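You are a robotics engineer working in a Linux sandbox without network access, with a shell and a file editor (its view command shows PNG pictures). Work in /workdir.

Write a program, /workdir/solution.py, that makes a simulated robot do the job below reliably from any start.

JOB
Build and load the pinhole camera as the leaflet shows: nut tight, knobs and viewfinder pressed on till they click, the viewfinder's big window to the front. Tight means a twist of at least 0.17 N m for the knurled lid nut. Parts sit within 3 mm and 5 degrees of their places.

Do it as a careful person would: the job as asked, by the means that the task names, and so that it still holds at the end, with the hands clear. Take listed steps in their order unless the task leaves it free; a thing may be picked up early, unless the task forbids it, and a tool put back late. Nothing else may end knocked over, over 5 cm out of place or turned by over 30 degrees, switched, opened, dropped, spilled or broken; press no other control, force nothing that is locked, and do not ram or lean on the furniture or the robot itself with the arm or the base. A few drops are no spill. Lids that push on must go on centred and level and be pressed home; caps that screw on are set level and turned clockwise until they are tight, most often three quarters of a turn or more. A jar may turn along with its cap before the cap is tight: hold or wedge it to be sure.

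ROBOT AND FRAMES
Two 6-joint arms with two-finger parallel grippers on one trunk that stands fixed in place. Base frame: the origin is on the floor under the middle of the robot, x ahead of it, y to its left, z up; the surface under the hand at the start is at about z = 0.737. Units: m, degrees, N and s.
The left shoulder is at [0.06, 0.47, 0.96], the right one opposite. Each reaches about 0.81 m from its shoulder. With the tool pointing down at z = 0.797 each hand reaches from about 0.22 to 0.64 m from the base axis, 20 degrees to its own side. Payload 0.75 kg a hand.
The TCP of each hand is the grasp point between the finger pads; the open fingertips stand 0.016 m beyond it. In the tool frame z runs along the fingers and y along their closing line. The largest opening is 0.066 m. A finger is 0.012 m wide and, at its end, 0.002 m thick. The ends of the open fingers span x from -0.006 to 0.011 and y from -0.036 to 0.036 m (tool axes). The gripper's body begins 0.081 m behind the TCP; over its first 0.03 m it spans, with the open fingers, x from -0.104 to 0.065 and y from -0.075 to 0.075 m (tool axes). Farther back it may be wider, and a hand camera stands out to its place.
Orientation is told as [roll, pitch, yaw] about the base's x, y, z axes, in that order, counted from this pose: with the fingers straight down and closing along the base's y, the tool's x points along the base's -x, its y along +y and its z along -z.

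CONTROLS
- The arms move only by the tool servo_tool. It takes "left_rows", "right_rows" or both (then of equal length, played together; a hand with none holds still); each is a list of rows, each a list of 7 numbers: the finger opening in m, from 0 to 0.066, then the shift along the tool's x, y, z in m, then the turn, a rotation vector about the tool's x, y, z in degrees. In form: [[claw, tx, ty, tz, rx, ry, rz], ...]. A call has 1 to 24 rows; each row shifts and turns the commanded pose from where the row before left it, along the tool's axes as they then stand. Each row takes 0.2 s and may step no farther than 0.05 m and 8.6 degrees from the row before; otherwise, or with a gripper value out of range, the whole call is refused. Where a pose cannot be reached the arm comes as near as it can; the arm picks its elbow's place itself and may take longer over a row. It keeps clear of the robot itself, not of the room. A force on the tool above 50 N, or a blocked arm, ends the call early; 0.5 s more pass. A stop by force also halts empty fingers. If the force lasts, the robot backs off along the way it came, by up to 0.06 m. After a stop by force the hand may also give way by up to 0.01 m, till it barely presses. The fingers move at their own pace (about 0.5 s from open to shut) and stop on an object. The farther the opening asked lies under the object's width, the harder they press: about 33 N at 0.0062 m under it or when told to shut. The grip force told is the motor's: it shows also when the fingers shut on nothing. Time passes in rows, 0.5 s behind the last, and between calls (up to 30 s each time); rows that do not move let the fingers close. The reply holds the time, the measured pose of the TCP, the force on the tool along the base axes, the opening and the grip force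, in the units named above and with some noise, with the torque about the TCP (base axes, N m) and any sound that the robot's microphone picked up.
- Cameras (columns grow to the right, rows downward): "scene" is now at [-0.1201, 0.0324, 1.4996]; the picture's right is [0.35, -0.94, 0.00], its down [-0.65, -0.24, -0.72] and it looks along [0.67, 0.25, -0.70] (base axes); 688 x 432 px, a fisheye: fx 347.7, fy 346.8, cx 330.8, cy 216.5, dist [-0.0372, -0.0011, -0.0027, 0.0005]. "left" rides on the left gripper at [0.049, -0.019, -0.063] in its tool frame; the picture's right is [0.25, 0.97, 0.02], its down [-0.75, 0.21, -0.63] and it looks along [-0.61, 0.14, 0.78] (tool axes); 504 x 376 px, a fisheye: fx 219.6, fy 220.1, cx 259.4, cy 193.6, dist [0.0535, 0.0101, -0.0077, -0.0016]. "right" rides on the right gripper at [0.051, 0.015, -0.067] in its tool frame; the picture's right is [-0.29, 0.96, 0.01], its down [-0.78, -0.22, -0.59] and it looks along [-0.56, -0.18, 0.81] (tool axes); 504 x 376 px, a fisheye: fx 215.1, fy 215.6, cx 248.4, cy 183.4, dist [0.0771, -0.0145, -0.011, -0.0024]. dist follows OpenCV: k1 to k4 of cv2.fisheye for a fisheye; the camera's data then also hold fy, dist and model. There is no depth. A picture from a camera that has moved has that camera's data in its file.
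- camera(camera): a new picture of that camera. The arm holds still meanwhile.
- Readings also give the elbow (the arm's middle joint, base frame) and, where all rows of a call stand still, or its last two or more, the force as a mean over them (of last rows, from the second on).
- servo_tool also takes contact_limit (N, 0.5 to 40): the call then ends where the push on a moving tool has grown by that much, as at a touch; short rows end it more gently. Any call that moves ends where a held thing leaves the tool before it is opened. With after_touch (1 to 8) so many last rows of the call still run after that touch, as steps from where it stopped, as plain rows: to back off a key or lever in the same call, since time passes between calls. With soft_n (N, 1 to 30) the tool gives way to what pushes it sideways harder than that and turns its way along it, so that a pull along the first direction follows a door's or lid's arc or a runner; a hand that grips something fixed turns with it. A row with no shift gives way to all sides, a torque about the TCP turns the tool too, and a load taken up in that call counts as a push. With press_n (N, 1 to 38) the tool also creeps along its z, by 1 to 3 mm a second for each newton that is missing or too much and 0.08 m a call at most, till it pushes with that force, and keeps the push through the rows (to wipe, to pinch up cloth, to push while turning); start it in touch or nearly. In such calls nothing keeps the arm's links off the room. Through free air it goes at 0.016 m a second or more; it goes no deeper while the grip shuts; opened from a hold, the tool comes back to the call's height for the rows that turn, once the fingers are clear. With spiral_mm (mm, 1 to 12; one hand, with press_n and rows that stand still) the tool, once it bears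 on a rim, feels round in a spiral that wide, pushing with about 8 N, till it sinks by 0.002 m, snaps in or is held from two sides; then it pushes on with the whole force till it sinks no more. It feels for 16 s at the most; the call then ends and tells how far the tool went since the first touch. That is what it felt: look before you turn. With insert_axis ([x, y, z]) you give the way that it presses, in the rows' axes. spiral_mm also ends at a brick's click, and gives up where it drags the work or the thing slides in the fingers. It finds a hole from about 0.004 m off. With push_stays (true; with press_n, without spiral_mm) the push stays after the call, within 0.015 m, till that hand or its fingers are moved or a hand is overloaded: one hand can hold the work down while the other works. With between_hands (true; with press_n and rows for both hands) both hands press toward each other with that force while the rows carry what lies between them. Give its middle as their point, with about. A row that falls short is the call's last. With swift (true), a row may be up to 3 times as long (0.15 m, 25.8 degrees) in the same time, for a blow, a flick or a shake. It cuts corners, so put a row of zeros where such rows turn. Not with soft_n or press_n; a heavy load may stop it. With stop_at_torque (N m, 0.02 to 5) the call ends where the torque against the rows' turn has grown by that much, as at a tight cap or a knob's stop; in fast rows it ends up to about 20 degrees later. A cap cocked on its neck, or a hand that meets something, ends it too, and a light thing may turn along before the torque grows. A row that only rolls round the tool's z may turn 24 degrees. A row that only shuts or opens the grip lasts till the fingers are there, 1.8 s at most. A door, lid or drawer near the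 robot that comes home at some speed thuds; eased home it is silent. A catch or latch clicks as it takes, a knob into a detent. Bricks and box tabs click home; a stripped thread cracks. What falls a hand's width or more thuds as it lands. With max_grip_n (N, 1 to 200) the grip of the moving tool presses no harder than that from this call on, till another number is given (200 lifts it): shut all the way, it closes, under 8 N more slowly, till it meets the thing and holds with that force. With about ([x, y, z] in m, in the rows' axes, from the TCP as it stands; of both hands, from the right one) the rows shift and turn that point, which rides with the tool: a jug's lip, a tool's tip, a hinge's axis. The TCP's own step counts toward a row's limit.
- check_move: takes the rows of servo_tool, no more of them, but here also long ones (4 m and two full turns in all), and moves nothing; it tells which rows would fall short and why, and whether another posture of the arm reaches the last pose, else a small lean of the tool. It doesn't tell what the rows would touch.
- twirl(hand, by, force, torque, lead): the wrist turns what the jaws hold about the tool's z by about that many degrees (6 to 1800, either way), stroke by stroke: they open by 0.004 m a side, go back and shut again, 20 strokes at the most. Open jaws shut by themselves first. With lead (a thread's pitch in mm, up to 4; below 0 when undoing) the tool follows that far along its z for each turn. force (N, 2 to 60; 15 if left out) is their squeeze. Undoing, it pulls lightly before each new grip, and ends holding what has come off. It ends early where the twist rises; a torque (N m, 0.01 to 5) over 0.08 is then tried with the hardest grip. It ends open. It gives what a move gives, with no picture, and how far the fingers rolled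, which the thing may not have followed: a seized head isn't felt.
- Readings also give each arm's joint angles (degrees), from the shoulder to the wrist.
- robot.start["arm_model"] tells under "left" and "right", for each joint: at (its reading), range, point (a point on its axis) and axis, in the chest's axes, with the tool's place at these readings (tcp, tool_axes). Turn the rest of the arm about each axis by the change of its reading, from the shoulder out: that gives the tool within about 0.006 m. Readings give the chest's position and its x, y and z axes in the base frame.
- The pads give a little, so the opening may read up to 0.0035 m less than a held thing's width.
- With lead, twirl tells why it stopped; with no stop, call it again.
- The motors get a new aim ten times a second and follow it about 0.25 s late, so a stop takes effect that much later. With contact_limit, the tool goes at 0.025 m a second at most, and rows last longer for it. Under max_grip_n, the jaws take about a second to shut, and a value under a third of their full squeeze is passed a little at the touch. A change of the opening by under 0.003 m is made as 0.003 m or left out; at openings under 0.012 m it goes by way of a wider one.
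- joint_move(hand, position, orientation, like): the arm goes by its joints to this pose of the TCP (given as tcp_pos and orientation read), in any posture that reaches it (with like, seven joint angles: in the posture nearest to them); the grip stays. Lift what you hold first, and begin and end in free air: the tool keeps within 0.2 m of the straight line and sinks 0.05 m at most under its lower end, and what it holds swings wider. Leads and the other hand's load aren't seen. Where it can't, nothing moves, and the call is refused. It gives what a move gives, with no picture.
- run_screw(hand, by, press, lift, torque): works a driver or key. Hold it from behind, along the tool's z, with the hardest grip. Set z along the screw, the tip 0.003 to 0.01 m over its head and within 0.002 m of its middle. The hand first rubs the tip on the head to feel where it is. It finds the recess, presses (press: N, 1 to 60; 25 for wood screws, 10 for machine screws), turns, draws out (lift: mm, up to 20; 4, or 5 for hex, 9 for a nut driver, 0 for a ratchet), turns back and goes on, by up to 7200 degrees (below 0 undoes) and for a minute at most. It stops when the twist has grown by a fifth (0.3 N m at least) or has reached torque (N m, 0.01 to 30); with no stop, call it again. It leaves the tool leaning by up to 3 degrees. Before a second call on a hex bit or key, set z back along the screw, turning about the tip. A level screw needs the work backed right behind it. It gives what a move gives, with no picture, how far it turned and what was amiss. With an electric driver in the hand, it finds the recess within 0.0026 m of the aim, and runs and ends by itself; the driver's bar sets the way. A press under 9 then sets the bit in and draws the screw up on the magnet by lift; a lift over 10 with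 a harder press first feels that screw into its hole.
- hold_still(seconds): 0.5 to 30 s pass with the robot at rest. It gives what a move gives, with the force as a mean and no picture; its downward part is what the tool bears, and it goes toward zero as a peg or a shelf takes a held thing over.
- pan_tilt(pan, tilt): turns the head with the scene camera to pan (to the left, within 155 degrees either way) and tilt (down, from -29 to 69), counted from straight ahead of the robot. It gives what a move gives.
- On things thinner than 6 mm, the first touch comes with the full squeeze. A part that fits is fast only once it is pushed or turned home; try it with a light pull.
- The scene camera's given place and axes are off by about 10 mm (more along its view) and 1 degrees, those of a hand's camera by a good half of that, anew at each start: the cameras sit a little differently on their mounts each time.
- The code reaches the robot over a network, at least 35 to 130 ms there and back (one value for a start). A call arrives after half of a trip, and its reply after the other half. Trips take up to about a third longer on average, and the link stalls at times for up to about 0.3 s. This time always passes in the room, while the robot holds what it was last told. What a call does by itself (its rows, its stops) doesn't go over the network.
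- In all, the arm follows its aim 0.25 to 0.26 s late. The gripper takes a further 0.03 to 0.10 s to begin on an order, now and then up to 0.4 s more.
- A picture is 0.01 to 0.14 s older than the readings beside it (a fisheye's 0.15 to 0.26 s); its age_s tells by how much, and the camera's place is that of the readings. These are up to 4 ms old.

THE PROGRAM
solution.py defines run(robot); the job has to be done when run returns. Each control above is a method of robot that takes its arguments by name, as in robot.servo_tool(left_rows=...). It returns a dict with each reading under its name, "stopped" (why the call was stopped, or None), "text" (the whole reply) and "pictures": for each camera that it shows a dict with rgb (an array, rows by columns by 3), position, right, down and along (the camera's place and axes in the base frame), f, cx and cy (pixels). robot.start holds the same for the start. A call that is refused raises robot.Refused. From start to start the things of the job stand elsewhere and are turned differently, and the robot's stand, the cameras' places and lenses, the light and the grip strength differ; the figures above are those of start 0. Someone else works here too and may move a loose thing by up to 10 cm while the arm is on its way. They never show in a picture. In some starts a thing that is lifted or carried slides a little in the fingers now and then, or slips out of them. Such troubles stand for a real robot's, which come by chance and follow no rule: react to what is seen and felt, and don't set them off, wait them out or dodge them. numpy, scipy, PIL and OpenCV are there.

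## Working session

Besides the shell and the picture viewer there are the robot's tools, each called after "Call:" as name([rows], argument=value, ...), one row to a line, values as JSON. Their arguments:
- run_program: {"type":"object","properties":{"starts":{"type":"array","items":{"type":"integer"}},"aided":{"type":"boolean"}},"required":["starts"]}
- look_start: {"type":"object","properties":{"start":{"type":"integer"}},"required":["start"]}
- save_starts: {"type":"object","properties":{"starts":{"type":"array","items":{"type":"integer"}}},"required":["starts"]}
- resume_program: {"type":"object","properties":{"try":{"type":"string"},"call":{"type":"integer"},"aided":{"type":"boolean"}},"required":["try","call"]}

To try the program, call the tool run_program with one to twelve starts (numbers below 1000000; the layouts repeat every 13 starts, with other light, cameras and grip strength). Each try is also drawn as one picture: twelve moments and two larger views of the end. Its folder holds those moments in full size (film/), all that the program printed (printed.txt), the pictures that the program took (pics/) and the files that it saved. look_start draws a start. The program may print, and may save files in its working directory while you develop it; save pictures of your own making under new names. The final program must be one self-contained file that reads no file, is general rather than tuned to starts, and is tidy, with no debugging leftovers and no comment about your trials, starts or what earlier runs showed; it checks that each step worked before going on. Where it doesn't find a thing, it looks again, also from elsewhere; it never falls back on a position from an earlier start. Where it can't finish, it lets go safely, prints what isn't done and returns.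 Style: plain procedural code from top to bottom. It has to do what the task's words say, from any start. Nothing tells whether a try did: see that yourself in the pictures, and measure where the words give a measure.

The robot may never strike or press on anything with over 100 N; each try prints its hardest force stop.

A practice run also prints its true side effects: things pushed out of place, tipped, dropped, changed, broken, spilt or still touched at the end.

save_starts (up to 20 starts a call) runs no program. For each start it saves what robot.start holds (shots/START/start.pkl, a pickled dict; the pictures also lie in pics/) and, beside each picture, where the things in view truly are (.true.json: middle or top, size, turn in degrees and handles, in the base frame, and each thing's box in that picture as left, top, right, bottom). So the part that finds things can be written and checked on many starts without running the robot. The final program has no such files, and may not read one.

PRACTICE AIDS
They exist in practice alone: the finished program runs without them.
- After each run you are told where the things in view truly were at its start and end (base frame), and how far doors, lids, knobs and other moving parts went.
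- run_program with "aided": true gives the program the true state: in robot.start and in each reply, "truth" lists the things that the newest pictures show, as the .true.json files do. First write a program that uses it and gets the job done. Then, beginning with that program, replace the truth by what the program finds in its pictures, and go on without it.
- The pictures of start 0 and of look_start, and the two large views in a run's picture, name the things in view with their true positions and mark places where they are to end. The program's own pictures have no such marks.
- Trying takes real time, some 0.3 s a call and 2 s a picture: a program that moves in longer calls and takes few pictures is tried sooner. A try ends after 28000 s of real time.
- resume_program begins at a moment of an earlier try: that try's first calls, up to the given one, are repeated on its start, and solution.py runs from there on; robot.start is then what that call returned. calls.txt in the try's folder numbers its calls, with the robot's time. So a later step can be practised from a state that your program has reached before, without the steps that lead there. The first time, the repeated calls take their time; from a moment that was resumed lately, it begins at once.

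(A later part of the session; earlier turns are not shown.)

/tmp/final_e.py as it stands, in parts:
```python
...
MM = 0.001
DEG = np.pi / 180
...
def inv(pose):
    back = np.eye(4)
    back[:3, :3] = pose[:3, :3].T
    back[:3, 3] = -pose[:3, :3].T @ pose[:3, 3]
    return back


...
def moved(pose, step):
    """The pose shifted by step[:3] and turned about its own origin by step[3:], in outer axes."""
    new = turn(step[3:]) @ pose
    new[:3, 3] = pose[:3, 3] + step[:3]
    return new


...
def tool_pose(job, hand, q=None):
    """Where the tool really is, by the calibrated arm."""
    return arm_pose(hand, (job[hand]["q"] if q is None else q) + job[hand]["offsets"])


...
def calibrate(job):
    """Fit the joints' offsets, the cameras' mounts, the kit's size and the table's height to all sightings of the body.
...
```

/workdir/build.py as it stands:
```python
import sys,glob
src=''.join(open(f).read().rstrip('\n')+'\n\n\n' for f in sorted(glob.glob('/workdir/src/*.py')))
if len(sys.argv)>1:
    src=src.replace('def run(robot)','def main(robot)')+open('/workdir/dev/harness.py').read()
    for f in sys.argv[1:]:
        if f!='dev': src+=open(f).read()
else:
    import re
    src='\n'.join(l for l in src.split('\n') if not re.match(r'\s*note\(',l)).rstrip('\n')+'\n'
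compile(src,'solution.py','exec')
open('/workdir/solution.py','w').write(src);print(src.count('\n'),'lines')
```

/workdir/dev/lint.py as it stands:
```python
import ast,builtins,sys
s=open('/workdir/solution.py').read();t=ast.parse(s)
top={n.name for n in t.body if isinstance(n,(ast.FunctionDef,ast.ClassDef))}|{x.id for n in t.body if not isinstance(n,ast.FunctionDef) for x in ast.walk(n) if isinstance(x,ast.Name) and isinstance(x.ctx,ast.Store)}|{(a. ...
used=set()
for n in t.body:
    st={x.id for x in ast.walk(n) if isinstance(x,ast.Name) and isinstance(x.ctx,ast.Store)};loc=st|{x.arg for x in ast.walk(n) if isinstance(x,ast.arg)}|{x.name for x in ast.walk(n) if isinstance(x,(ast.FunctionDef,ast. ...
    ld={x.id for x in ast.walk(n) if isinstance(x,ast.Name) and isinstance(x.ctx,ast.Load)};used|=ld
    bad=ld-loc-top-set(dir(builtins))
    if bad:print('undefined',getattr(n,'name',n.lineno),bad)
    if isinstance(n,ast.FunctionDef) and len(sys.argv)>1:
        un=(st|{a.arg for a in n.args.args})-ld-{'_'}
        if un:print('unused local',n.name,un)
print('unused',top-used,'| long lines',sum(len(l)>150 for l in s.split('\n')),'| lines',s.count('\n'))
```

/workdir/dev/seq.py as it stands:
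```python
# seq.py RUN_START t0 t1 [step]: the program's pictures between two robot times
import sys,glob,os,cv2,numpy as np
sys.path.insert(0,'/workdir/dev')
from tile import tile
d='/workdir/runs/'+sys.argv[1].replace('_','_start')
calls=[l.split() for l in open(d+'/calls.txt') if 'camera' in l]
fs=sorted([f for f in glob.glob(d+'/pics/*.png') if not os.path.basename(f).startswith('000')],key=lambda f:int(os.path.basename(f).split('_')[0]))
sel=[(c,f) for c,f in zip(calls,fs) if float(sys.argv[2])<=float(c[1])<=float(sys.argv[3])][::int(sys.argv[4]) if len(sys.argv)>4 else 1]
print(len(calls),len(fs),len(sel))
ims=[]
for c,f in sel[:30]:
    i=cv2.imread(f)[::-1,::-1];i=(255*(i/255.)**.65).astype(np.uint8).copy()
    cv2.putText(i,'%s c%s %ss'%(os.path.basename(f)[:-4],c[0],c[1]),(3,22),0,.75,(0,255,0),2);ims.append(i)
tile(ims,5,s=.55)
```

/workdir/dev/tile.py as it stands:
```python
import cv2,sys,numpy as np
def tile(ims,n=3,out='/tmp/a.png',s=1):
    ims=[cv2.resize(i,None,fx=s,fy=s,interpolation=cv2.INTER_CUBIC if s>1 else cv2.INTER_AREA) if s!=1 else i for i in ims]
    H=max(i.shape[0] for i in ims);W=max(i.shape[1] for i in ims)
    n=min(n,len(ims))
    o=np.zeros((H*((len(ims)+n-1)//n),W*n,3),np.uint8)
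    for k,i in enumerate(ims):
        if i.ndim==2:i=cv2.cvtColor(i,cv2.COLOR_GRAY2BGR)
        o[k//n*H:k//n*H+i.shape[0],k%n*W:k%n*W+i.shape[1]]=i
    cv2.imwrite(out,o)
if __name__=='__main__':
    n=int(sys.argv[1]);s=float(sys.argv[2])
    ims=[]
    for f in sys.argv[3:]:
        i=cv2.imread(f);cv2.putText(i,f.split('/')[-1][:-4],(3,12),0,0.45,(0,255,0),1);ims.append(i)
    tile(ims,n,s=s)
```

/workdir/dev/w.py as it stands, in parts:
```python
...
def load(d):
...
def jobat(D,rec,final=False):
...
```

Call:
run_program(starts=[149,142,124,102], aided=true)

```text
start 149: the program ran to its end; ended at 761 s after 353 calls; force stops 0; side effects: none; picture: runs/060_start149/film.png
truly, at the start (base frame, m): pinhole camera body middle [0.499, 0.166, 0.788], turned 109.0 degrees; film roll middle [0.732, 0.355, 0.773], turned -72.0 degrees; empty spool middle [0.722, -0.263, 0.773], turned -102.0 degrees; frame mask middle [0.5, 0.384, 0.778], turned 120.0 degrees; pinhole plate middle [0.461, 0.361, 0.778], turned -60.0 degrees; shutter slide middle [0.417, 0.336, 0.78], turned -60.0 degrees; camera lid middle [0.632, 0.118, 0.748], turned 114.0 degrees; knurled lid nut middle [0.463, -0.053, 0.747], turned 46.0 degrees; winding knob middle [0.538, -0.191, 0.759], turned 62.0 degrees; winding knob middle [0.561, -0.232, 0.759], turned 1.0 degrees; viewfinder middle [0.624, 0.285, 0.752], turned 36.0 degrees; knob holder middle [0.549, -0.212, 0.75], turned -61.0 degrees; slide holder middle [0.46, 0.361, 0.749], turned -60.0 degrees
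truly, at the end (base frame, m): pinhole camera body middle [0.328, -0.002, 0.788], turned -75.0 degrees; film roll middle [0.732, 0.355, 0.773], turned -72.0 degrees; empty spool middle [0.722, -0.263, 0.773], turned -102.0 degrees; frame mask middle [0.5, 0.384, 0.778], turned 120.0 degrees; pinhole plate middle [0.461, 0.361, 0.778], turned -60.0 degrees; shutter slide middle [0.417, 0.336, 0.78], turned -60.0 degrees; camera lid middle [0.331, 0.0, 0.824], turned -75.0 degrees; knurled lid nut middle [0.329, -0.001, 0.834], turned 61.0 degrees; winding knob middle [0.538, -0.191, 0.759], turned 62.0 degrees; winding knob middle [0.561, -0.232, 0.759], turned 1.0 degrees; viewfinder middle [0.323, 0.029, 0.836], turned -74.0 degrees; slide holder middle [0.46, 0.361, 0.749], turned -60.0 degrees
Searching for the parts.
The viewfinder is turned by 1.5 degrees against the body.

start 142: the program ran to its end; ended at 1058 s after 470 calls; force stops 0; side effects: none; picture: runs/060_start142/film.png
truly, at the start (base frame, m): pinhole camera body middle [0.452, -0.082, 0.791], turned -7.0 degrees; film roll middle [0.625, -0.181, 0.776], turned 51.0 degrees; empty spool middle [0.557, 0.209, 0.776], turned 126.0 degrees; frame mask middle [0.454, 0.227, 0.781], turned 149.0 degrees; pinhole plate middle [0.431, 0.189, 0.781], turned -31.0 degrees; shutter slide middle [0.408, 0.151, 0.783], turned 149.0 degrees; camera lid middle [0.702, -0.287, 0.751], turned -67.0 degrees; winding knob middle [0.568, -0.293, 0.763], turned 69.0 degrees; winding knob middle [0.603, -0.323, 0.763], turned -93.0 degrees; viewfinder middle [0.532, 0.096, 0.755], turned -166.0 degrees; slide holder middle [0.431, 0.188, 0.752], turned -31.0 degrees
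truly, at the end (base frame, m): pinhole camera body middle [0.329, -0.003, 0.791], turned -74.0 degrees; film roll middle [0.625, -0.181, 0.776], turned 51.0 degrees; empty spool middle [0.557, 0.209, 0.776], turned 126.0 degrees; frame mask middle [0.454, 0.227, 0.781], turned 149.0 degrees; pinhole plate middle [0.431, 0.189, 0.781], turned -31.0 degrees; shutter slide middle [0.408, 0.151, 0.783], turned 149.0 degrees; camera lid middle [0.333, -0.001, 0.826], turned -74.0 degrees; knurled lid nut middle [0.331, -0.003, 0.837], turned 121.0 degrees; winding knob middle [0.568, -0.293, 0.763], turned 69.0 degrees; winding knob middle [0.603, -0.323, 0.763], turned -93.0 degrees; viewfinder middle [0.325, 0.028, 0.838], turned -73.0 degrees
Searching for the parts.
The viewfinder is turned by 1.0 degrees against the body.

start 124: the program ran to its end; ended at 745 s after 345 calls; force stops 0; side effects: none; picture: runs/060_start124/film.png
truly, at the start (base frame, m): pinhole camera body middle [0.572, 0.004, 0.791], turned -166.0 degrees; film roll middle [0.487, -0.278, 0.775], turned 73.0 degrees; empty spool middle [0.665, 0.129, 0.775], turned -80.0 degrees; frame mask middle [0.546, 0.324, 0.781], turned 91.0 degrees; pinhole plate middle [0.497, 0.323, 0.781], turned -89.0 degrees; shutter slide middle [0.449, 0.322, 0.783], turned -89.0 degrees; camera lid middle [0.384, -0.082, 0.75], turned -163.0 degrees; knurled lid nut middle [0.56, -0.111, 0.749], turned -178.0 degrees; winding knob middle [0.55, -0.193, 0.762], turned 73.0 degrees; winding knob middle [0.561, -0.239, 0.762], turned 167.0 degrees; viewfinder middle [0.483, 0.234, 0.754], turned 164.0 degrees; slide holder middle [0.499, 0.323, 0.751], turned -89.0 degrees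; knob holder middle [0.556, -0.216, 0.752], turned -76.0 degrees
truly, at the end (base frame, m): pinhole camera body middle [0.32, 0.001, 0.791], turned -75.0 degrees; film roll middle [0.487, -0.278, 0.775], turned 73.0 degrees; empty spool middle [0.665, 0.129, 0.775], turned -80.0 degrees; frame mask middle [0.546, 0.324, 0.781], turned 91.0 degrees; pinhole plate middle [0.497, 0.323, 0.781], turned -89.0 degrees; shutter slide middle [0.449, 0.322, 0.783], turned -89.0 degrees; camera lid middle [0.324, 0.001, 0.827], turned -75.0 degrees; knurled lid nut middle [0.322, 0.001, 0.837], turned -159.0 degrees; winding knob middle [0.55, -0.193, 0.762], turned 73.0 degrees; winding knob middle [0.561, -0.239, 0.762], turned 167.0 degrees; viewfinder middle [0.316, 0.031, 0.839], turned -76.0 degrees
Searching for the parts.
The viewfinder is turned by 1.0 degrees against the body.

start 102: the program ran to its end; ended at 889 s after 408 calls; force stops 0; side effects: none; picture: runs/060_start102/film.png
truly, at the start (base frame, m): pinhole camera body middle [0.435, -0.299, 0.786], turned 92.0 degrees; film roll middle [0.381, 0.046, 0.771], turned -98.0 degrees; empty spool middle [0.517, -0.105, 0.771], turned -12.0 degrees; frame mask middle [0.559, 0.206, 0.776], turned 90.0 degrees; pinhole plate middle [0.513, 0.207, 0.776], turned -90.0 degrees; shutter slide middle [0.468, 0.207, 0.778], turned -92.0 degrees; camera lid middle [0.755, -0.321, 0.747], turned 21.0 degrees; winding knob middle [0.527, -0.282, 0.754], turned -49.0 degrees; winding knob middle [0.509, -0.385, 0.758], turned 170.0 degrees; viewfinder middle [0.614, 0.104, 0.751], turned -10.0 degrees; knob holder middle [0.514, -0.364, 0.749], turned -102.0 degrees; slide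 holder middle [0.515, 0.207, 0.748], turned -90.0 degrees
truly, at the end (base frame, m): pinhole camera body middle [0.324, -0.002, 0.786], turned -76.0 degrees; film roll middle [0.39, 0.19, 0.771], turned -68.0 degrees; empty spool middle [0.517, -0.105, 0.771], turned -12.0 degrees; frame mask middle [0.559, 0.206, 0.776], turned 90.0 degrees; pinhole plate middle [0.513, 0.207, 0.776], turned -90.0 degrees; shutter slide middle [0.468, 0.207, 0.778], turned -92.0 degrees; camera lid middle [0.327, -0.001, 0.82], turned -76.0 degrees; knurled lid nut middle [0.325, -0.002, 0.829], turned -142.0 degrees; winding knob middle [0.527, -0.282, 0.754], turned -49.0 degrees; winding knob middle [0.509, -0.385, 0.758], turned 170.0 degrees; viewfinder middle [0.32, 0.028, 0.831], turned -76.0 degrees
Searching for the parts.
The viewfinder is turned by 0.0 degrees against the body.
```

```bash
cd /workdir; for s in 149 142 124 102; do echo == $s; sed -n '/seat finder/,$p' runs/060_start$s/notes.txt | grep -v "place body\|reach\|press \|sight" | cut -c1-130; done
```

```text
== 149
271 seat finder left True 0
283    hover 8.65 [ 0.37  0.2   0.    0.52  0.05 -0.25]
284    rub -4.48 [0.01 0.19 0.06] -2.1
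291   entered [ 0.16  0.75  0.88  1.52  0.48 -0.47] 6.27
294    rub -1.61 [-1.46 -0.45  0.54] 0.594
308   down -0.635 [0.65 0.22]
317 INJ -19.5
318   skew -13.5 -74 TRUE off [-0.69 -0.02  2.  ] yaw -13 tilt 0 
325   down -0.678 [0.77 0.26]
335   skew 1 -74.2 TRUE off [-0.95 -0.98  2.  ] yaw 1 tilt 0 
347   REPLY servo_tool {'heard': 'snap'}
351 FITTED finder TRUE off [-0.95 -0.98  1.  ] yaw 1 tilt 0
353 cpu 60.3
== 142
363 seat finder left True 0
377    hover 5.09 [ 0.34  0.23  0.    0.4  -0.26  0.18]
378    rub -5.31 [0.21 0.11 0.26] -3.45
385   entered [-0.09  0.14  1.    0.11 -0.2  -0.52] 6.23
388    rub -2 [-0.34  0.2   0.52] -3.15
402   down 0.785 [ 0.14 -0.72]
411 INJ -11.3
412   skew -12 -73.3 TRUE off [-0.12 -0.69  1.3 ] yaw -12 tilt 0 
421   down -1.23 [ 0.54 -0.5 ]
431   skew 4.5 -73.4 TRUE off [-0.12 -0.69  1.3 ] yaw 5 tilt 0 
441   down 1.2 [ 0.42 -0.65]
451   skew 1 -73.5 TRUE off [-0.81  0.55  1.3 ] yaw 1 tilt 0 
463   REPLY servo_tool {'heard': 'snap'}
467 FITTED finder TRUE off [-0.81  0.55  0.3 ] yaw 1 tilt 0
470 cpu 80.9
== 124
258 seat finder left True 0
275    hover 3.59 [ 0.5  -0.09  0.   -0.01 -0.01  0.24]
276    rub -4.55 [0.02 0.89 0.18] -2.16
283   entered [-0.61 -0.26  0.98 -0.17  1.03 -0.23] 6.38
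286    rub -2.01 [ 0.24 -0.17  0.15] -2.34
300   down -0.123 [0.22 0.51]
309 INJ -13.8
310   skew -14.5 -75 TRUE off [0.11 0.87 1.16] yaw -15 tilt 0 
314   down 0.761 [ 0.37 -0.64]
324   skew -0.5 -74.6 TRUE off [ 0.82 -0.35  1.16] yaw -1 tilt 0 
338   REPLY servo_tool {'heard': 'snap'}
342 FITTED finder TRUE off [ 0.82 -0.35  0.16] yaw -1 tilt 0
345 cpu 62.9
== 102
325 seat finder left True 0
338    hover 7.49 [-0.18 -0.39  0.   -0.09  0.63  0.27]
339    rub -5.24 [-0.06 -0.   -0.03] -4.21
346   entered [-0.02  0.02  0.92  0.55  2.01 -0.33] 6
349    rub -1.98 [-0.31  0.63  0.23] 0.0173
364   down -0.412 [ 0.3  -0.45]
373 INJ -18.8
374   skew -18.5 -75.8 TRUE off [-0.82  0.34  1.98] yaw -19 tilt 0 
379   down -0.369 [ 0.52 -0.71]
389   skew 0 -75.8 TRUE off [-1.06 -0.63  1.98] yaw 0 tilt 0 
401   REPLY servo_tool {'heard': 'snap'}
405 FITTED finder TRUE off [-1.06 -0.63 -0.02] yaw 0 tilt 0
408 cpu 67.6
```

```bash
cd /workdir && python3 build.py && python3 dev/lint.py && cp solution.py /tmp/final_f.py && rm -rf /tmp/src_061 && cp -r src /tmp/src_061 && grep -n "truth\|note(\|open(\|pickle\|start0\|np.save\|imwrite\|UNITS" solution.py | head
```

```text
2968 lines
unused {'run'} | long lines 0 | lines 2968
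```

Call:
run_program(starts=[150,151,152,153,154,155,156,157,158,159,160,162])

```text
start 150: the program ran to its end; ended at 111 s after 36 calls; force stops 0; side effects: none; picture: runs/061_start150/film.png
truly, at the start (base frame, m): pinhole camera body middle [0.572, 0.004, 0.791], turned -166.0 degrees; film roll middle [0.487, -0.278, 0.775], turned 73.0 degrees; empty spool middle [0.665, 0.129, 0.775], turned -80.0 degrees; frame mask middle [0.546, 0.324, 0.781], turned 91.0 degrees; pinhole plate middle [0.497, 0.323, 0.781], turned -89.0 degrees; shutter slide middle [0.449, 0.322, 0.783], turned -89.0 degrees; camera lid middle [0.384, -0.082, 0.75], turned -163.0 degrees; knurled lid nut middle [0.56, -0.111, 0.749], turned -178.0 degrees; winding knob middle [0.55, -0.193, 0.762], turned 73.0 degrees; winding knob middle [0.561, -0.239, 0.762], turned 167.0 degrees; viewfinder middle [0.483, 0.234, 0.754], turned 164.0 degrees; knob holder middle [0.556, -0.216, 0.752], turned -76.0 degrees; slide holder middle [0.499, 0.323, 0.751], turned -89.0 degrees
truly, at the end (base frame, m): pinhole camera body middle [0.507, 0.071, 0.791], turned -168.0 degrees; film roll middle [0.487, -0.278, 0.775], turned 73.0 degrees; empty spool middle [0.665, 0.129, 0.775], turned -80.0 degrees; frame mask middle [0.537, 0.323, 0.781], turned 90.0 degrees; pinhole plate middle [0.49, 0.323, 0.781], turned -90.0 degrees; shutter slide middle [0.44, 0.322, 0.783], turned -90.0 degrees; camera lid middle [0.384, -0.082, 0.75], turned -163.0 degrees; knurled lid nut middle [0.56, -0.111, 0.749], turned -178.0 degrees; winding knob middle [0.55, -0.193, 0.762], turned 73.0 degrees; winding knob middle [0.561, -0.239, 0.762], turned 167.0 degrees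; viewfinder middle [0.483, 0.234, 0.754], turned 164.0 degrees
Not done: fit the mask, fit the plate, fit the shutter, fit the film, fit the spool, fit the lid, fit the nut, tighten the nut, fit the knob, fit the second knob, fit the finder, set the finder square.

start 151: the simulator could not run this start; take another

start 152: the simulator could not run this start; take another

start 153: the simulator could not run this start; take another

start 154: the simulator could not run this start; take another

start 155: the simulator could not run this start; take another

start 156: the simulator could not run this start; take another

start 157: the simulator could not run this start; take another

start 158: the simulator could not run this start; take another

start 159: the simulator could not run this start; take another

start 160: the simulator could not run this start; take another

start 162: the simulator could not run this start; take another
```

```bash
cd /workdir; df -h /workdir /tmp | cat; free -m; ls runs | tail -14; cat runs/061_start150/calls.txt | tr '\n' ';'; python3 dev/seq.py 061_150 0 200; sed -n 1,112p src/gg_survey.py
```

```text
Filesystem      Size  Used Avail Use% Mounted on
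/dev/vda        252G   19G   64G  23% /
/dev/vda        252G   19G   64G  23% /
               total        used        free      shared  buff/cache   available
Mem:            3984         436        3121          13         723        3548
Swap:              0           0           0
060_start142
060_start149
061_start150
061_start151
061_start152
061_start153
061_start154
061_start155
061_start156
061_start157
061_start158
061_start159
061_start160
061_start162
1 1.7 s servo_tool;2 3.3 s servo_tool;3 6.6 s servo_tool;4 10.7 s servo_tool;5 12.0 s pan_tilt;6 12.1 s camera;7 19.2 s servo_tool;8 19.3 s camera;9 23.9 s servo_tool;10 24.1 s camera;11 30.3 s servo_tool;12 30.4 s camera;13 36.7 s servo_tool;14 36.9 s camera;15 42.8 s servo_tool;16 42.9 s camera;17 48.4 s servo_tool;18 48.6 s camera;19 57.7 s servo_tool;20 62.4 s servo_tool;21 62.5 s camera;22 67.8 s servo_tool;23 67.9 s camera;24 75.3 s servo_tool;25 75.4 s camera;26 83.6 s servo_tool;27 86.0 s servo_tool;28 88.5 s servo_tool;29 94.0 s servo_tool;30 94.1 s camera;31 103.6 s servo_tool;32 105.3 s servo_tool;33 106.7 s pan_tilt;34 106.8 s camera;35 110.4 s pan_tilt;36 110.5 s camera;13 13 13
# ---------------------------------------------------------------- searching the table

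FIRST_LOOKS = ((0, 60, 0.26), (60, 60, 0.22), (30, 40, 0.23), (-60, 45, 0.22), (120, 65, 0.2), (-120, 65, 0.2))   # side, slope, distance
CLOSE_LOOKS = ((0, 70, 0.19), (100, 70, 0.16), (-100, 70, 0.16), (-10, 30, 0.2), (70, 30, 0.17))
TOP_LOOKS = ((-15, 62), (65, 48))
SWEEP = ((0.48, 0.34), (0.7, 0.38), (0.66, 0.12), (0.46, 0.08))
GREY, GOLDEN = (-1, 0, 2), (0, 2.5, -3.2)       # weights of red, green and blue that give nothing on the body's wood and in its chambers
ON_RIM = np.mgrid[-6:7:2, -6:7:2, 6:7].reshape(3, -1).T * MM      # where the top of a reel may hang, counted from its place
SPOT_HEIGHT = 8 * MM            # of a spot to look at, over the surface that a thing may lie on


def missing(job):
    held = [job[hand]["holds"] for hand in HANDS]
    return [name for name in RESTS if name not in (*job["places"], *job["fitted"], *held)]


def unexplained(job, views):
    """Spots where all views show something that is not known yet, as (point, size) pairs, the likeliest first."""
    grid = np.mgrid[0.24:0.86:0.003, -0.58:0.58:0.003]
    points = np.dstack([*grid, np.full(grid[0].shape, job["table"] + SPOT_HEIGHT)])
    looks, finds = 0, 0
    for view in views:
        pixels = project(view, points)
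        known = np.isfinite(cast_all(view, surroundings(job, None), pixels.reshape(-1, 2))[0]).reshape(grid[0].shape)
        in_sight = ndimage.binary_erosion((sample(view["free"], pixels) > 0.99) & ~known, iterations=3, border_value=1)
        in_sight &= unit(view["pose"][:3, 3] - points)[..., 2] > 0.55
        thing, sharp = (sample(layer, pixels) > 0.5 for layer in standing_out(view))
        coloured = np.abs(tones(sample(view["image"], pixels))[..., 1:]).sum(2) > 0.2
        outlined = ndimage.binary_closing(sharp & in_sight, iterations=4)
        looks, finds = looks + in_sight, finds + (ndimage.binary_dilation(outlined | thing & coloured) & in_sight)
    blobs, count = ndimage.label(ndimage.binary_opening(finds > 0.72 * looks))
    spots = []
    for blob in (blobs == number for number in range(1, count + 1)):
        if blob.sum() >= 14:
            weight = blob.sum() * min(1, looks[blob].mean() / 3) * (1 if blob[:-1, 1:-1].sum() == blob.sum() else 0.005)
            middle = points[blob][ndimage.gaussian_filter(blob * 1.0, 8, mode="constant")[blob].argmax()]
            spots.append((weight, middle, 0.003 * np.sqrt(blob.sum())))
    return [spot[1:] for spot in sorted(spots, key=lambda spot: -spot[0])]


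def body_from_afar(job, view):
    """The likeliest pose of the body anywhere on the table, by its colours and its outline. None if nothing is like it."""
    fits = [(0.0, None)]
    for spot in np.mgrid[0.36:0.7:0.15, -0.375:0.4:0.15].reshape(2, -1).T:
        for area, pose in colour_matches(job, view, "body", UPRIGHT, spot, 0.08)[:3]:
            if area > 0.002 and in_work_area(apply(pose, job["shapes"]["body"]["edge_points"])).all():
                found = fit_edges([view], job["shapes"]["body"], pose, freedom(pose, (10, 10, 10), (1, 1, 8)), reaches=(5, 3, 2))
                fits.append((area * found["share"] ** 2, pose))
    note("body from afar", sorted(round(fit[0] * 1e4) for fit in fits)[::-1])
    return max(fits, key=lambda fit: fit[0])[1]


def spot_body(job, pan):
    """Place the leaflet and the body roughly, from the head's camera. Gives whether something like the body shows."""
    take_reading(job, job["robot"].pan_tilt(pan=pan, tilt=45))
    job.update(places={}, sightings=[], overview=snap(job, "scene"))
    find_leaflet(job, [job["overview"]])
    body = body_from_afar(job, job["overview"])
    if body is not None:
        job["places"]["body"] = body
    return body is not None


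def seek_body(job, view):
    """The best fit of the body to a view whose camera may still be some way off its believed place."""
    body, shape = job["places"]["body"], job["shapes"]["body"]
    starts = [body] + [pose for _, pose in colour_matches(job, view, "body", UPRIGHT, body[:3, 3], 0.11)[:3]]
    best = {"share": 0.0}
    for attempt in range(24):
        start = shift(job["dice"].normal(size=3) * 8 * MM * (attempt >= 4)) @ starts[attempt % 4]
        for pose in (start, spun(start, np.pi)):
            found = fit_edges([view], shape, pose, np.diag([0.02] * 3 + [0.1] * 3), reaches=(24, 16, 10, 5, 3, 2)[2 * (attempt == 0):])
            best = max(best, found, key=lambda fit: fit["share"] * (fit.get("count", 0) > 120))
        if best["share"] > 0.72:
            break
    return best


def study_body(job, looks):
    """Look at the body from several sides with each hand, and calibrate by that. Gives whether all sightings agree."""
    job["stand"] += 1
    views, misfit = [], np.inf
    for hand in nearest_first(job["places"]["body"][:3, 3]):
        make_way(job, hand)
        for side, slope, distance in looks:
            point = apply(job["places"]["body"], 0.055 * Z)
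            view = look_at(job, hand, point, distance, slope * DEG, heading(point - SHOULDER[hand]) + side * DEG, ("body",), 0.03)
            found = seek_body(job, view) if view else {"share": 0}
            if found["share"] > 0.55:
                note_body(job, view, found)
                misfit = calibrate(job)
                views = [{**v, "pose": tool_pose(job, v["camera"], v["q"]) @ job[v["camera"]]["mount"]} for v in views + [view]]
                if missing(job):
                    find_leaflet(job, [job["overview"], *views])
            note("  body", hand, found["share"], misfit, job["scale"], job["table"] / MM, job["places"]["body"][:2, 3] / MM, heading(job["places"]["body"][:, 0]) / DEG)
    if misfit < 2.5 and all(sum(view["camera"] == hand for view in views) >= 3 for hand in HANDS):
        return True
    job["sightings"] = [sighting for sighting in job["sightings"] if sighting["stand"] != job["stand"]]
    return False


def look_near(job, point, distance, slope, axis=None, ignore=()):
    """Look at a point with the nearer hand, or else the other; if an axis (a heading) is given, along it from either end."""
    for hand in nearest_first(point):
        outward = heading(point - SHOULDER[hand])
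        make_way(job, hand)
        view = look_at(job, hand, point, distance, slope, None if axis is None else outward + wrap(2 * (axis - outward)) / 2, ignore, 0.012)
        if view:
            return view
    return None
```

View /tmp/a.png

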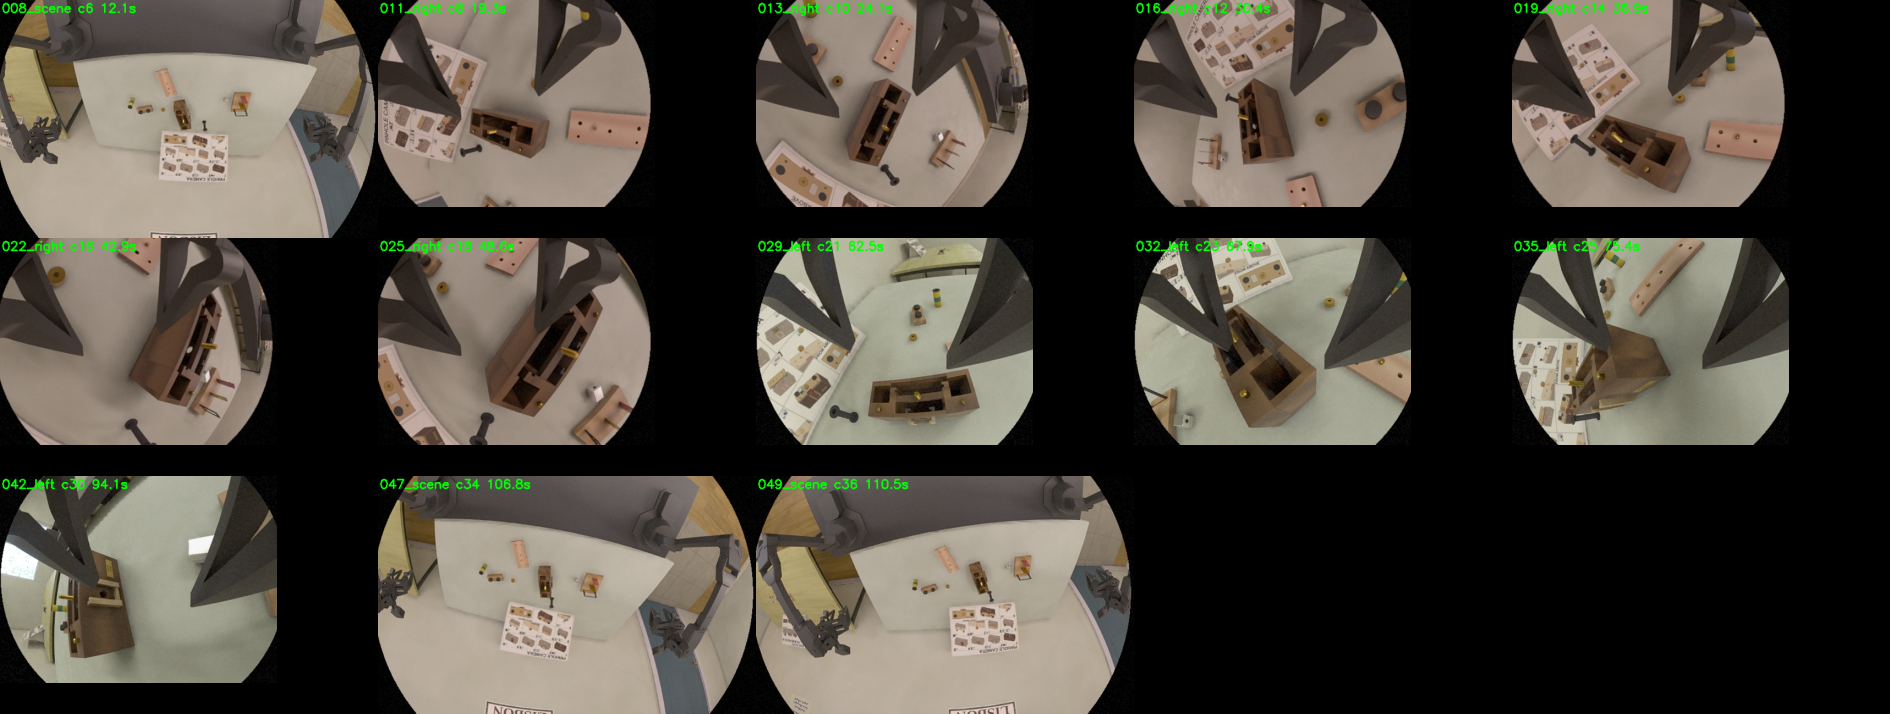

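```bash
cd /workdir && export OMP_NUM_THREADS=1 OPENBLAS_NUM_THREADS=1; ls -la runs/061_start151 runs/061_start162 | cat; grep -n "def forget" -A12 src/*.py | cut -d- -f3- ; grep -n '"stand"\|"sightings"\|study_body\|not_found\|unknown_height' src/*.py | cut -c1-170
echo "normal misfits (max per run):"; for f in runs/0[3-6]*/notes.txt; do awk '$2=="body" && ($3=="left"||$3=="right") && $5!="inf" {if($5>m)m=$5} END{if(m)print m}' $f; done | sort -n | awk '{a[NR]=$1} END{print NR,a[1],a[int(NR/2)],a[int(NR*.9)],a[NR-2],a[NR-1],a[NR]}'
cat > /tmp/mv.py <<'EOF'
exec(open('/workdir/dev/w.py').read())
D=pickle.load(open('/workdir/runs/060_start124/dev.pkl','rb'))
ref=jobat(D,D['views'][-1]); S=[s for s in ref['sightings'] if s['stand']==1]
print([s['hand'][0] for s in S])
def moved_s(s,M):
    cam=tool_pose(ref,s['hand'],s['q'])@ref[s['hand']]['mount']; k=ref['scale']/s['scale']
    seen=s['seen'].copy(); seen[:3,3]*=k; seen=inv(cam)@moved(cam@seen,M); seen[:3,3]/=k
    return {**s,'seen':seen}
def fresh():
    job=jobat(D,D['views'][-1]); job.update(sightings=[],calibration=np.zeros(26),stand=1,fitted=[]); return job
if __name__=='__main__':
  for first,M in ((99,(0,0,0)),(4,(-65,67,-2)),(1,(-65,67,-2)),(1,(20,20,0)),(2,(30,0,0)),(6,(-65,67,-2)),(6,(25,25,2))):
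    job=fresh(); out=[]; t=time.time()
    for k,s in enumerate(S):
        job['sightings'].append(moved_s(s,np.array([M[0]*MM,M[1]*MM,0,0,0,M[2]*DEG])*(k>=first)))
        out.append('%.1f/%d'%(calibrate(job),(job['table']-ref['table'])/MM))
    print(first,M,' '.join(out),'scale %.2f'%job['scale'],'%.1fs'%(time.time()-t))
EOF
python3 /tmp/mv.py
```

```text
runs/061_start151:
total 192
drwxr-xr-x   4 agent agent   4096 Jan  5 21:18 .
drwxr-xr-x 288 agent agent  12288 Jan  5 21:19 ..
drwxr-xr-x   2 agent agent  12288 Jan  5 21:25 .link
drwxr-xr-x   2 agent agent   4096 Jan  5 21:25 pics
-rw-r--r--   1 agent agent     25 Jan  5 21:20 printed.txt
-rw-r--r--   1 agent agent 158618 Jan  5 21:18 solution.py

runs/061_start162:
total 192
drwxr-xr-x   4 agent agent   4096 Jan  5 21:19 .
drwxr-xr-x 288 agent agent  12288 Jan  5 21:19 ..
drwxr-xr-x   2 agent agent  12288 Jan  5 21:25 .link
drwxr-xr-x   2 agent agent   4096 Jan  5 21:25 pics
-rw-r--r--   1 agent agent     25 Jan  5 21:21 printed.txt
-rw-r--r--   1 agent agent 158618 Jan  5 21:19 solution.py
src/gg_survey.py:215:def forget(job, name):
    """Take a thing that is no longer where it was as missing, along with the holder it stood in and all else in that."""
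    holder = name if name in NESTS else holder_of(job, name)
    note("  forget", name, holder)
    job["forgotten"].append(name)
    for other in [name, holder] + [other for other in job["places"] if holder and holder_of(job, other) == holder]:
        if other in job["places"]:
            job["last_seen"][other] = job["places"].pop(other)[:3, 3]


def right_way_up(job, views, name, pose):
    """Of a thing's pose and the one upside down with about the same outline: the one that its peg shows, or the handier one."""
    if name in PEGS:
src/e_look.py:115:    job["sightings"].append({"hand": view["camera"], "q": view["q"], "seen": seen, "scale": job["scale"],
src/e_look.py:116:                             "stand": job["stand"], "weights": np.linalg.cholesky(np.linalg.inv(doubt)).T})
src/e_look.py:123:    stands = sorted({s["stand"] for s in job["sightings"]})
src/e_look.py:127:        s = [s for s in job["sightings"] if s["stand"] == stand][-1]
src/e_look.py:140:        for s in job["sightings"]:
src/e_look.py:142:            expected = inv(arm_pose(s["hand"], s["q"] + offsets) @ mount) @ bodies[s["stand"]]
src/e_look.py:173:    job = {"robot": robot, "table": TABLE, "leaflet": (0.8, 0, 0, 0.42), "calibration": np.zeros(26), "sightings": [],
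src/e_look.py:174:           "unknown_height": UNKNOWN_HEIGHT, "stand": 0, "places": {}, "last_seen": {}, "either_way": set(), "fitted": [],
src/e_look.py:175:           "forgotten": [], "not_found": 0, "searches": 0, "sounds": "", "dice": np.random.default_rng(0)}
src/f_space.py:63:    return float((np.minimum(z - job["table"] - job["unknown_height"], np.maximum(x - PLATFORM[0], z - PLATFORM[1])) - radius).min())
src/f_space.py:72:        doubt = (0.01 if len(job["sightings"]) > 3 else 0.05) * (name == "leaflet")
src/gg_survey.py:79:def study_body(job, looks):
src/gg_survey.py:81:    job["stand"] += 1
src/gg_survey.py:98:    job["sightings"] = [sighting for sighting in job["sightings"] if sighting["stand"] != job["stand"]]
src/gg_survey.py:320:    views, job["unknown_height"] = [], 1.8 * UNKNOWN_HEIGHT
src/gg_survey.py:326:    views, job["unknown_height"] = [view for view in views if view], 0.0
src/gg_survey.py:358:    job["unknown_height"] = UNKNOWN_HEIGHT
src/gg_survey.py:380:    job["unknown_height"] = 0.0
src/gg_survey.py:382:    job["not_found"] = len(missing(job))
src/m_main.py:33:        if "body" in missing(job) or attempt and len(missing(job)) > job["not_found"]:
src/m_main.py:60:    if not any(spot_body(job, pan) and study_body(job, FIRST_LOOKS) for pan in (0, 12, -12)):
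src/m_main.py:63:    return any(bring_body(job) and study_body(job, CLOSE_LOOKS) for _ in range(3)) and bring_body(job)
normal misfits (max per run):
129 0.522 1.2 1.74 23.8 24.8 42.8
['l', 'l', 'l', 'l', 'l', 'l', 'r', 'r', 'r', 'r', 'r', 'r']
99 (0, 0, 0) 0.1/10 0.3/-1 0.4/1 0.5/1 0.5/0 0.5/0 0.6/0 0.6/0 0.6/0 0.7/0 0.7/0 0.7/0 scale 1.07 2.2s
4 (-65, 67, -2) 0.1/10 0.3/-1 0.4/1 0.5/1 40.8/12 49.4/13 47.1/12 44.6/11 41.4/19 37.3/5 35.8/3 34.3/3 scale 1.05 3.6s
1 (-65, 67, -2) 0.1/10 3.6/135 11.1/54 28.7/-25 31.9/-1 30.6/-2 29.3/-2 28.1/-1 27.0/-1 26.0/0 25.2/0 24.4/0 scale 1.07 2.8s
1 (20, 20, 0) 0.1/10 3.4/12 4.2/-26 8.9/-2 9.3/-2 8.9/-2 8.5/-2 8.1/-1 7.8/-2 7.6/0 7.3/-1 7.1/0 scale 1.07 3.1s
2 (30, 0, 0) 0.1/10 0.3/-1 4.3/-13 12.1/0 13.6/0 13.7/0 13.1/0 12.5/0 12.1/0 11.6/0 11.3/0 10.9/0 scale 1.07 3.0s
6 (-65, 67, -2) 0.1/10 0.3/-1 0.4/1 0.5/1 0.5/0 0.5/0 1.1/1 2.7/0 4.1/1 5.8/-6 5.9/-6 6.3/-4 scale 1.05 4.0s
6 (25, 25, 2) 0.1/10 0.3/-1 0.4/1 0.5/1 0.5/0 0.5/0 0.6/0 0.6/0 0.6/0 0.7/0 0.7/0 0.7/0 scale 1.06 2.4s
```

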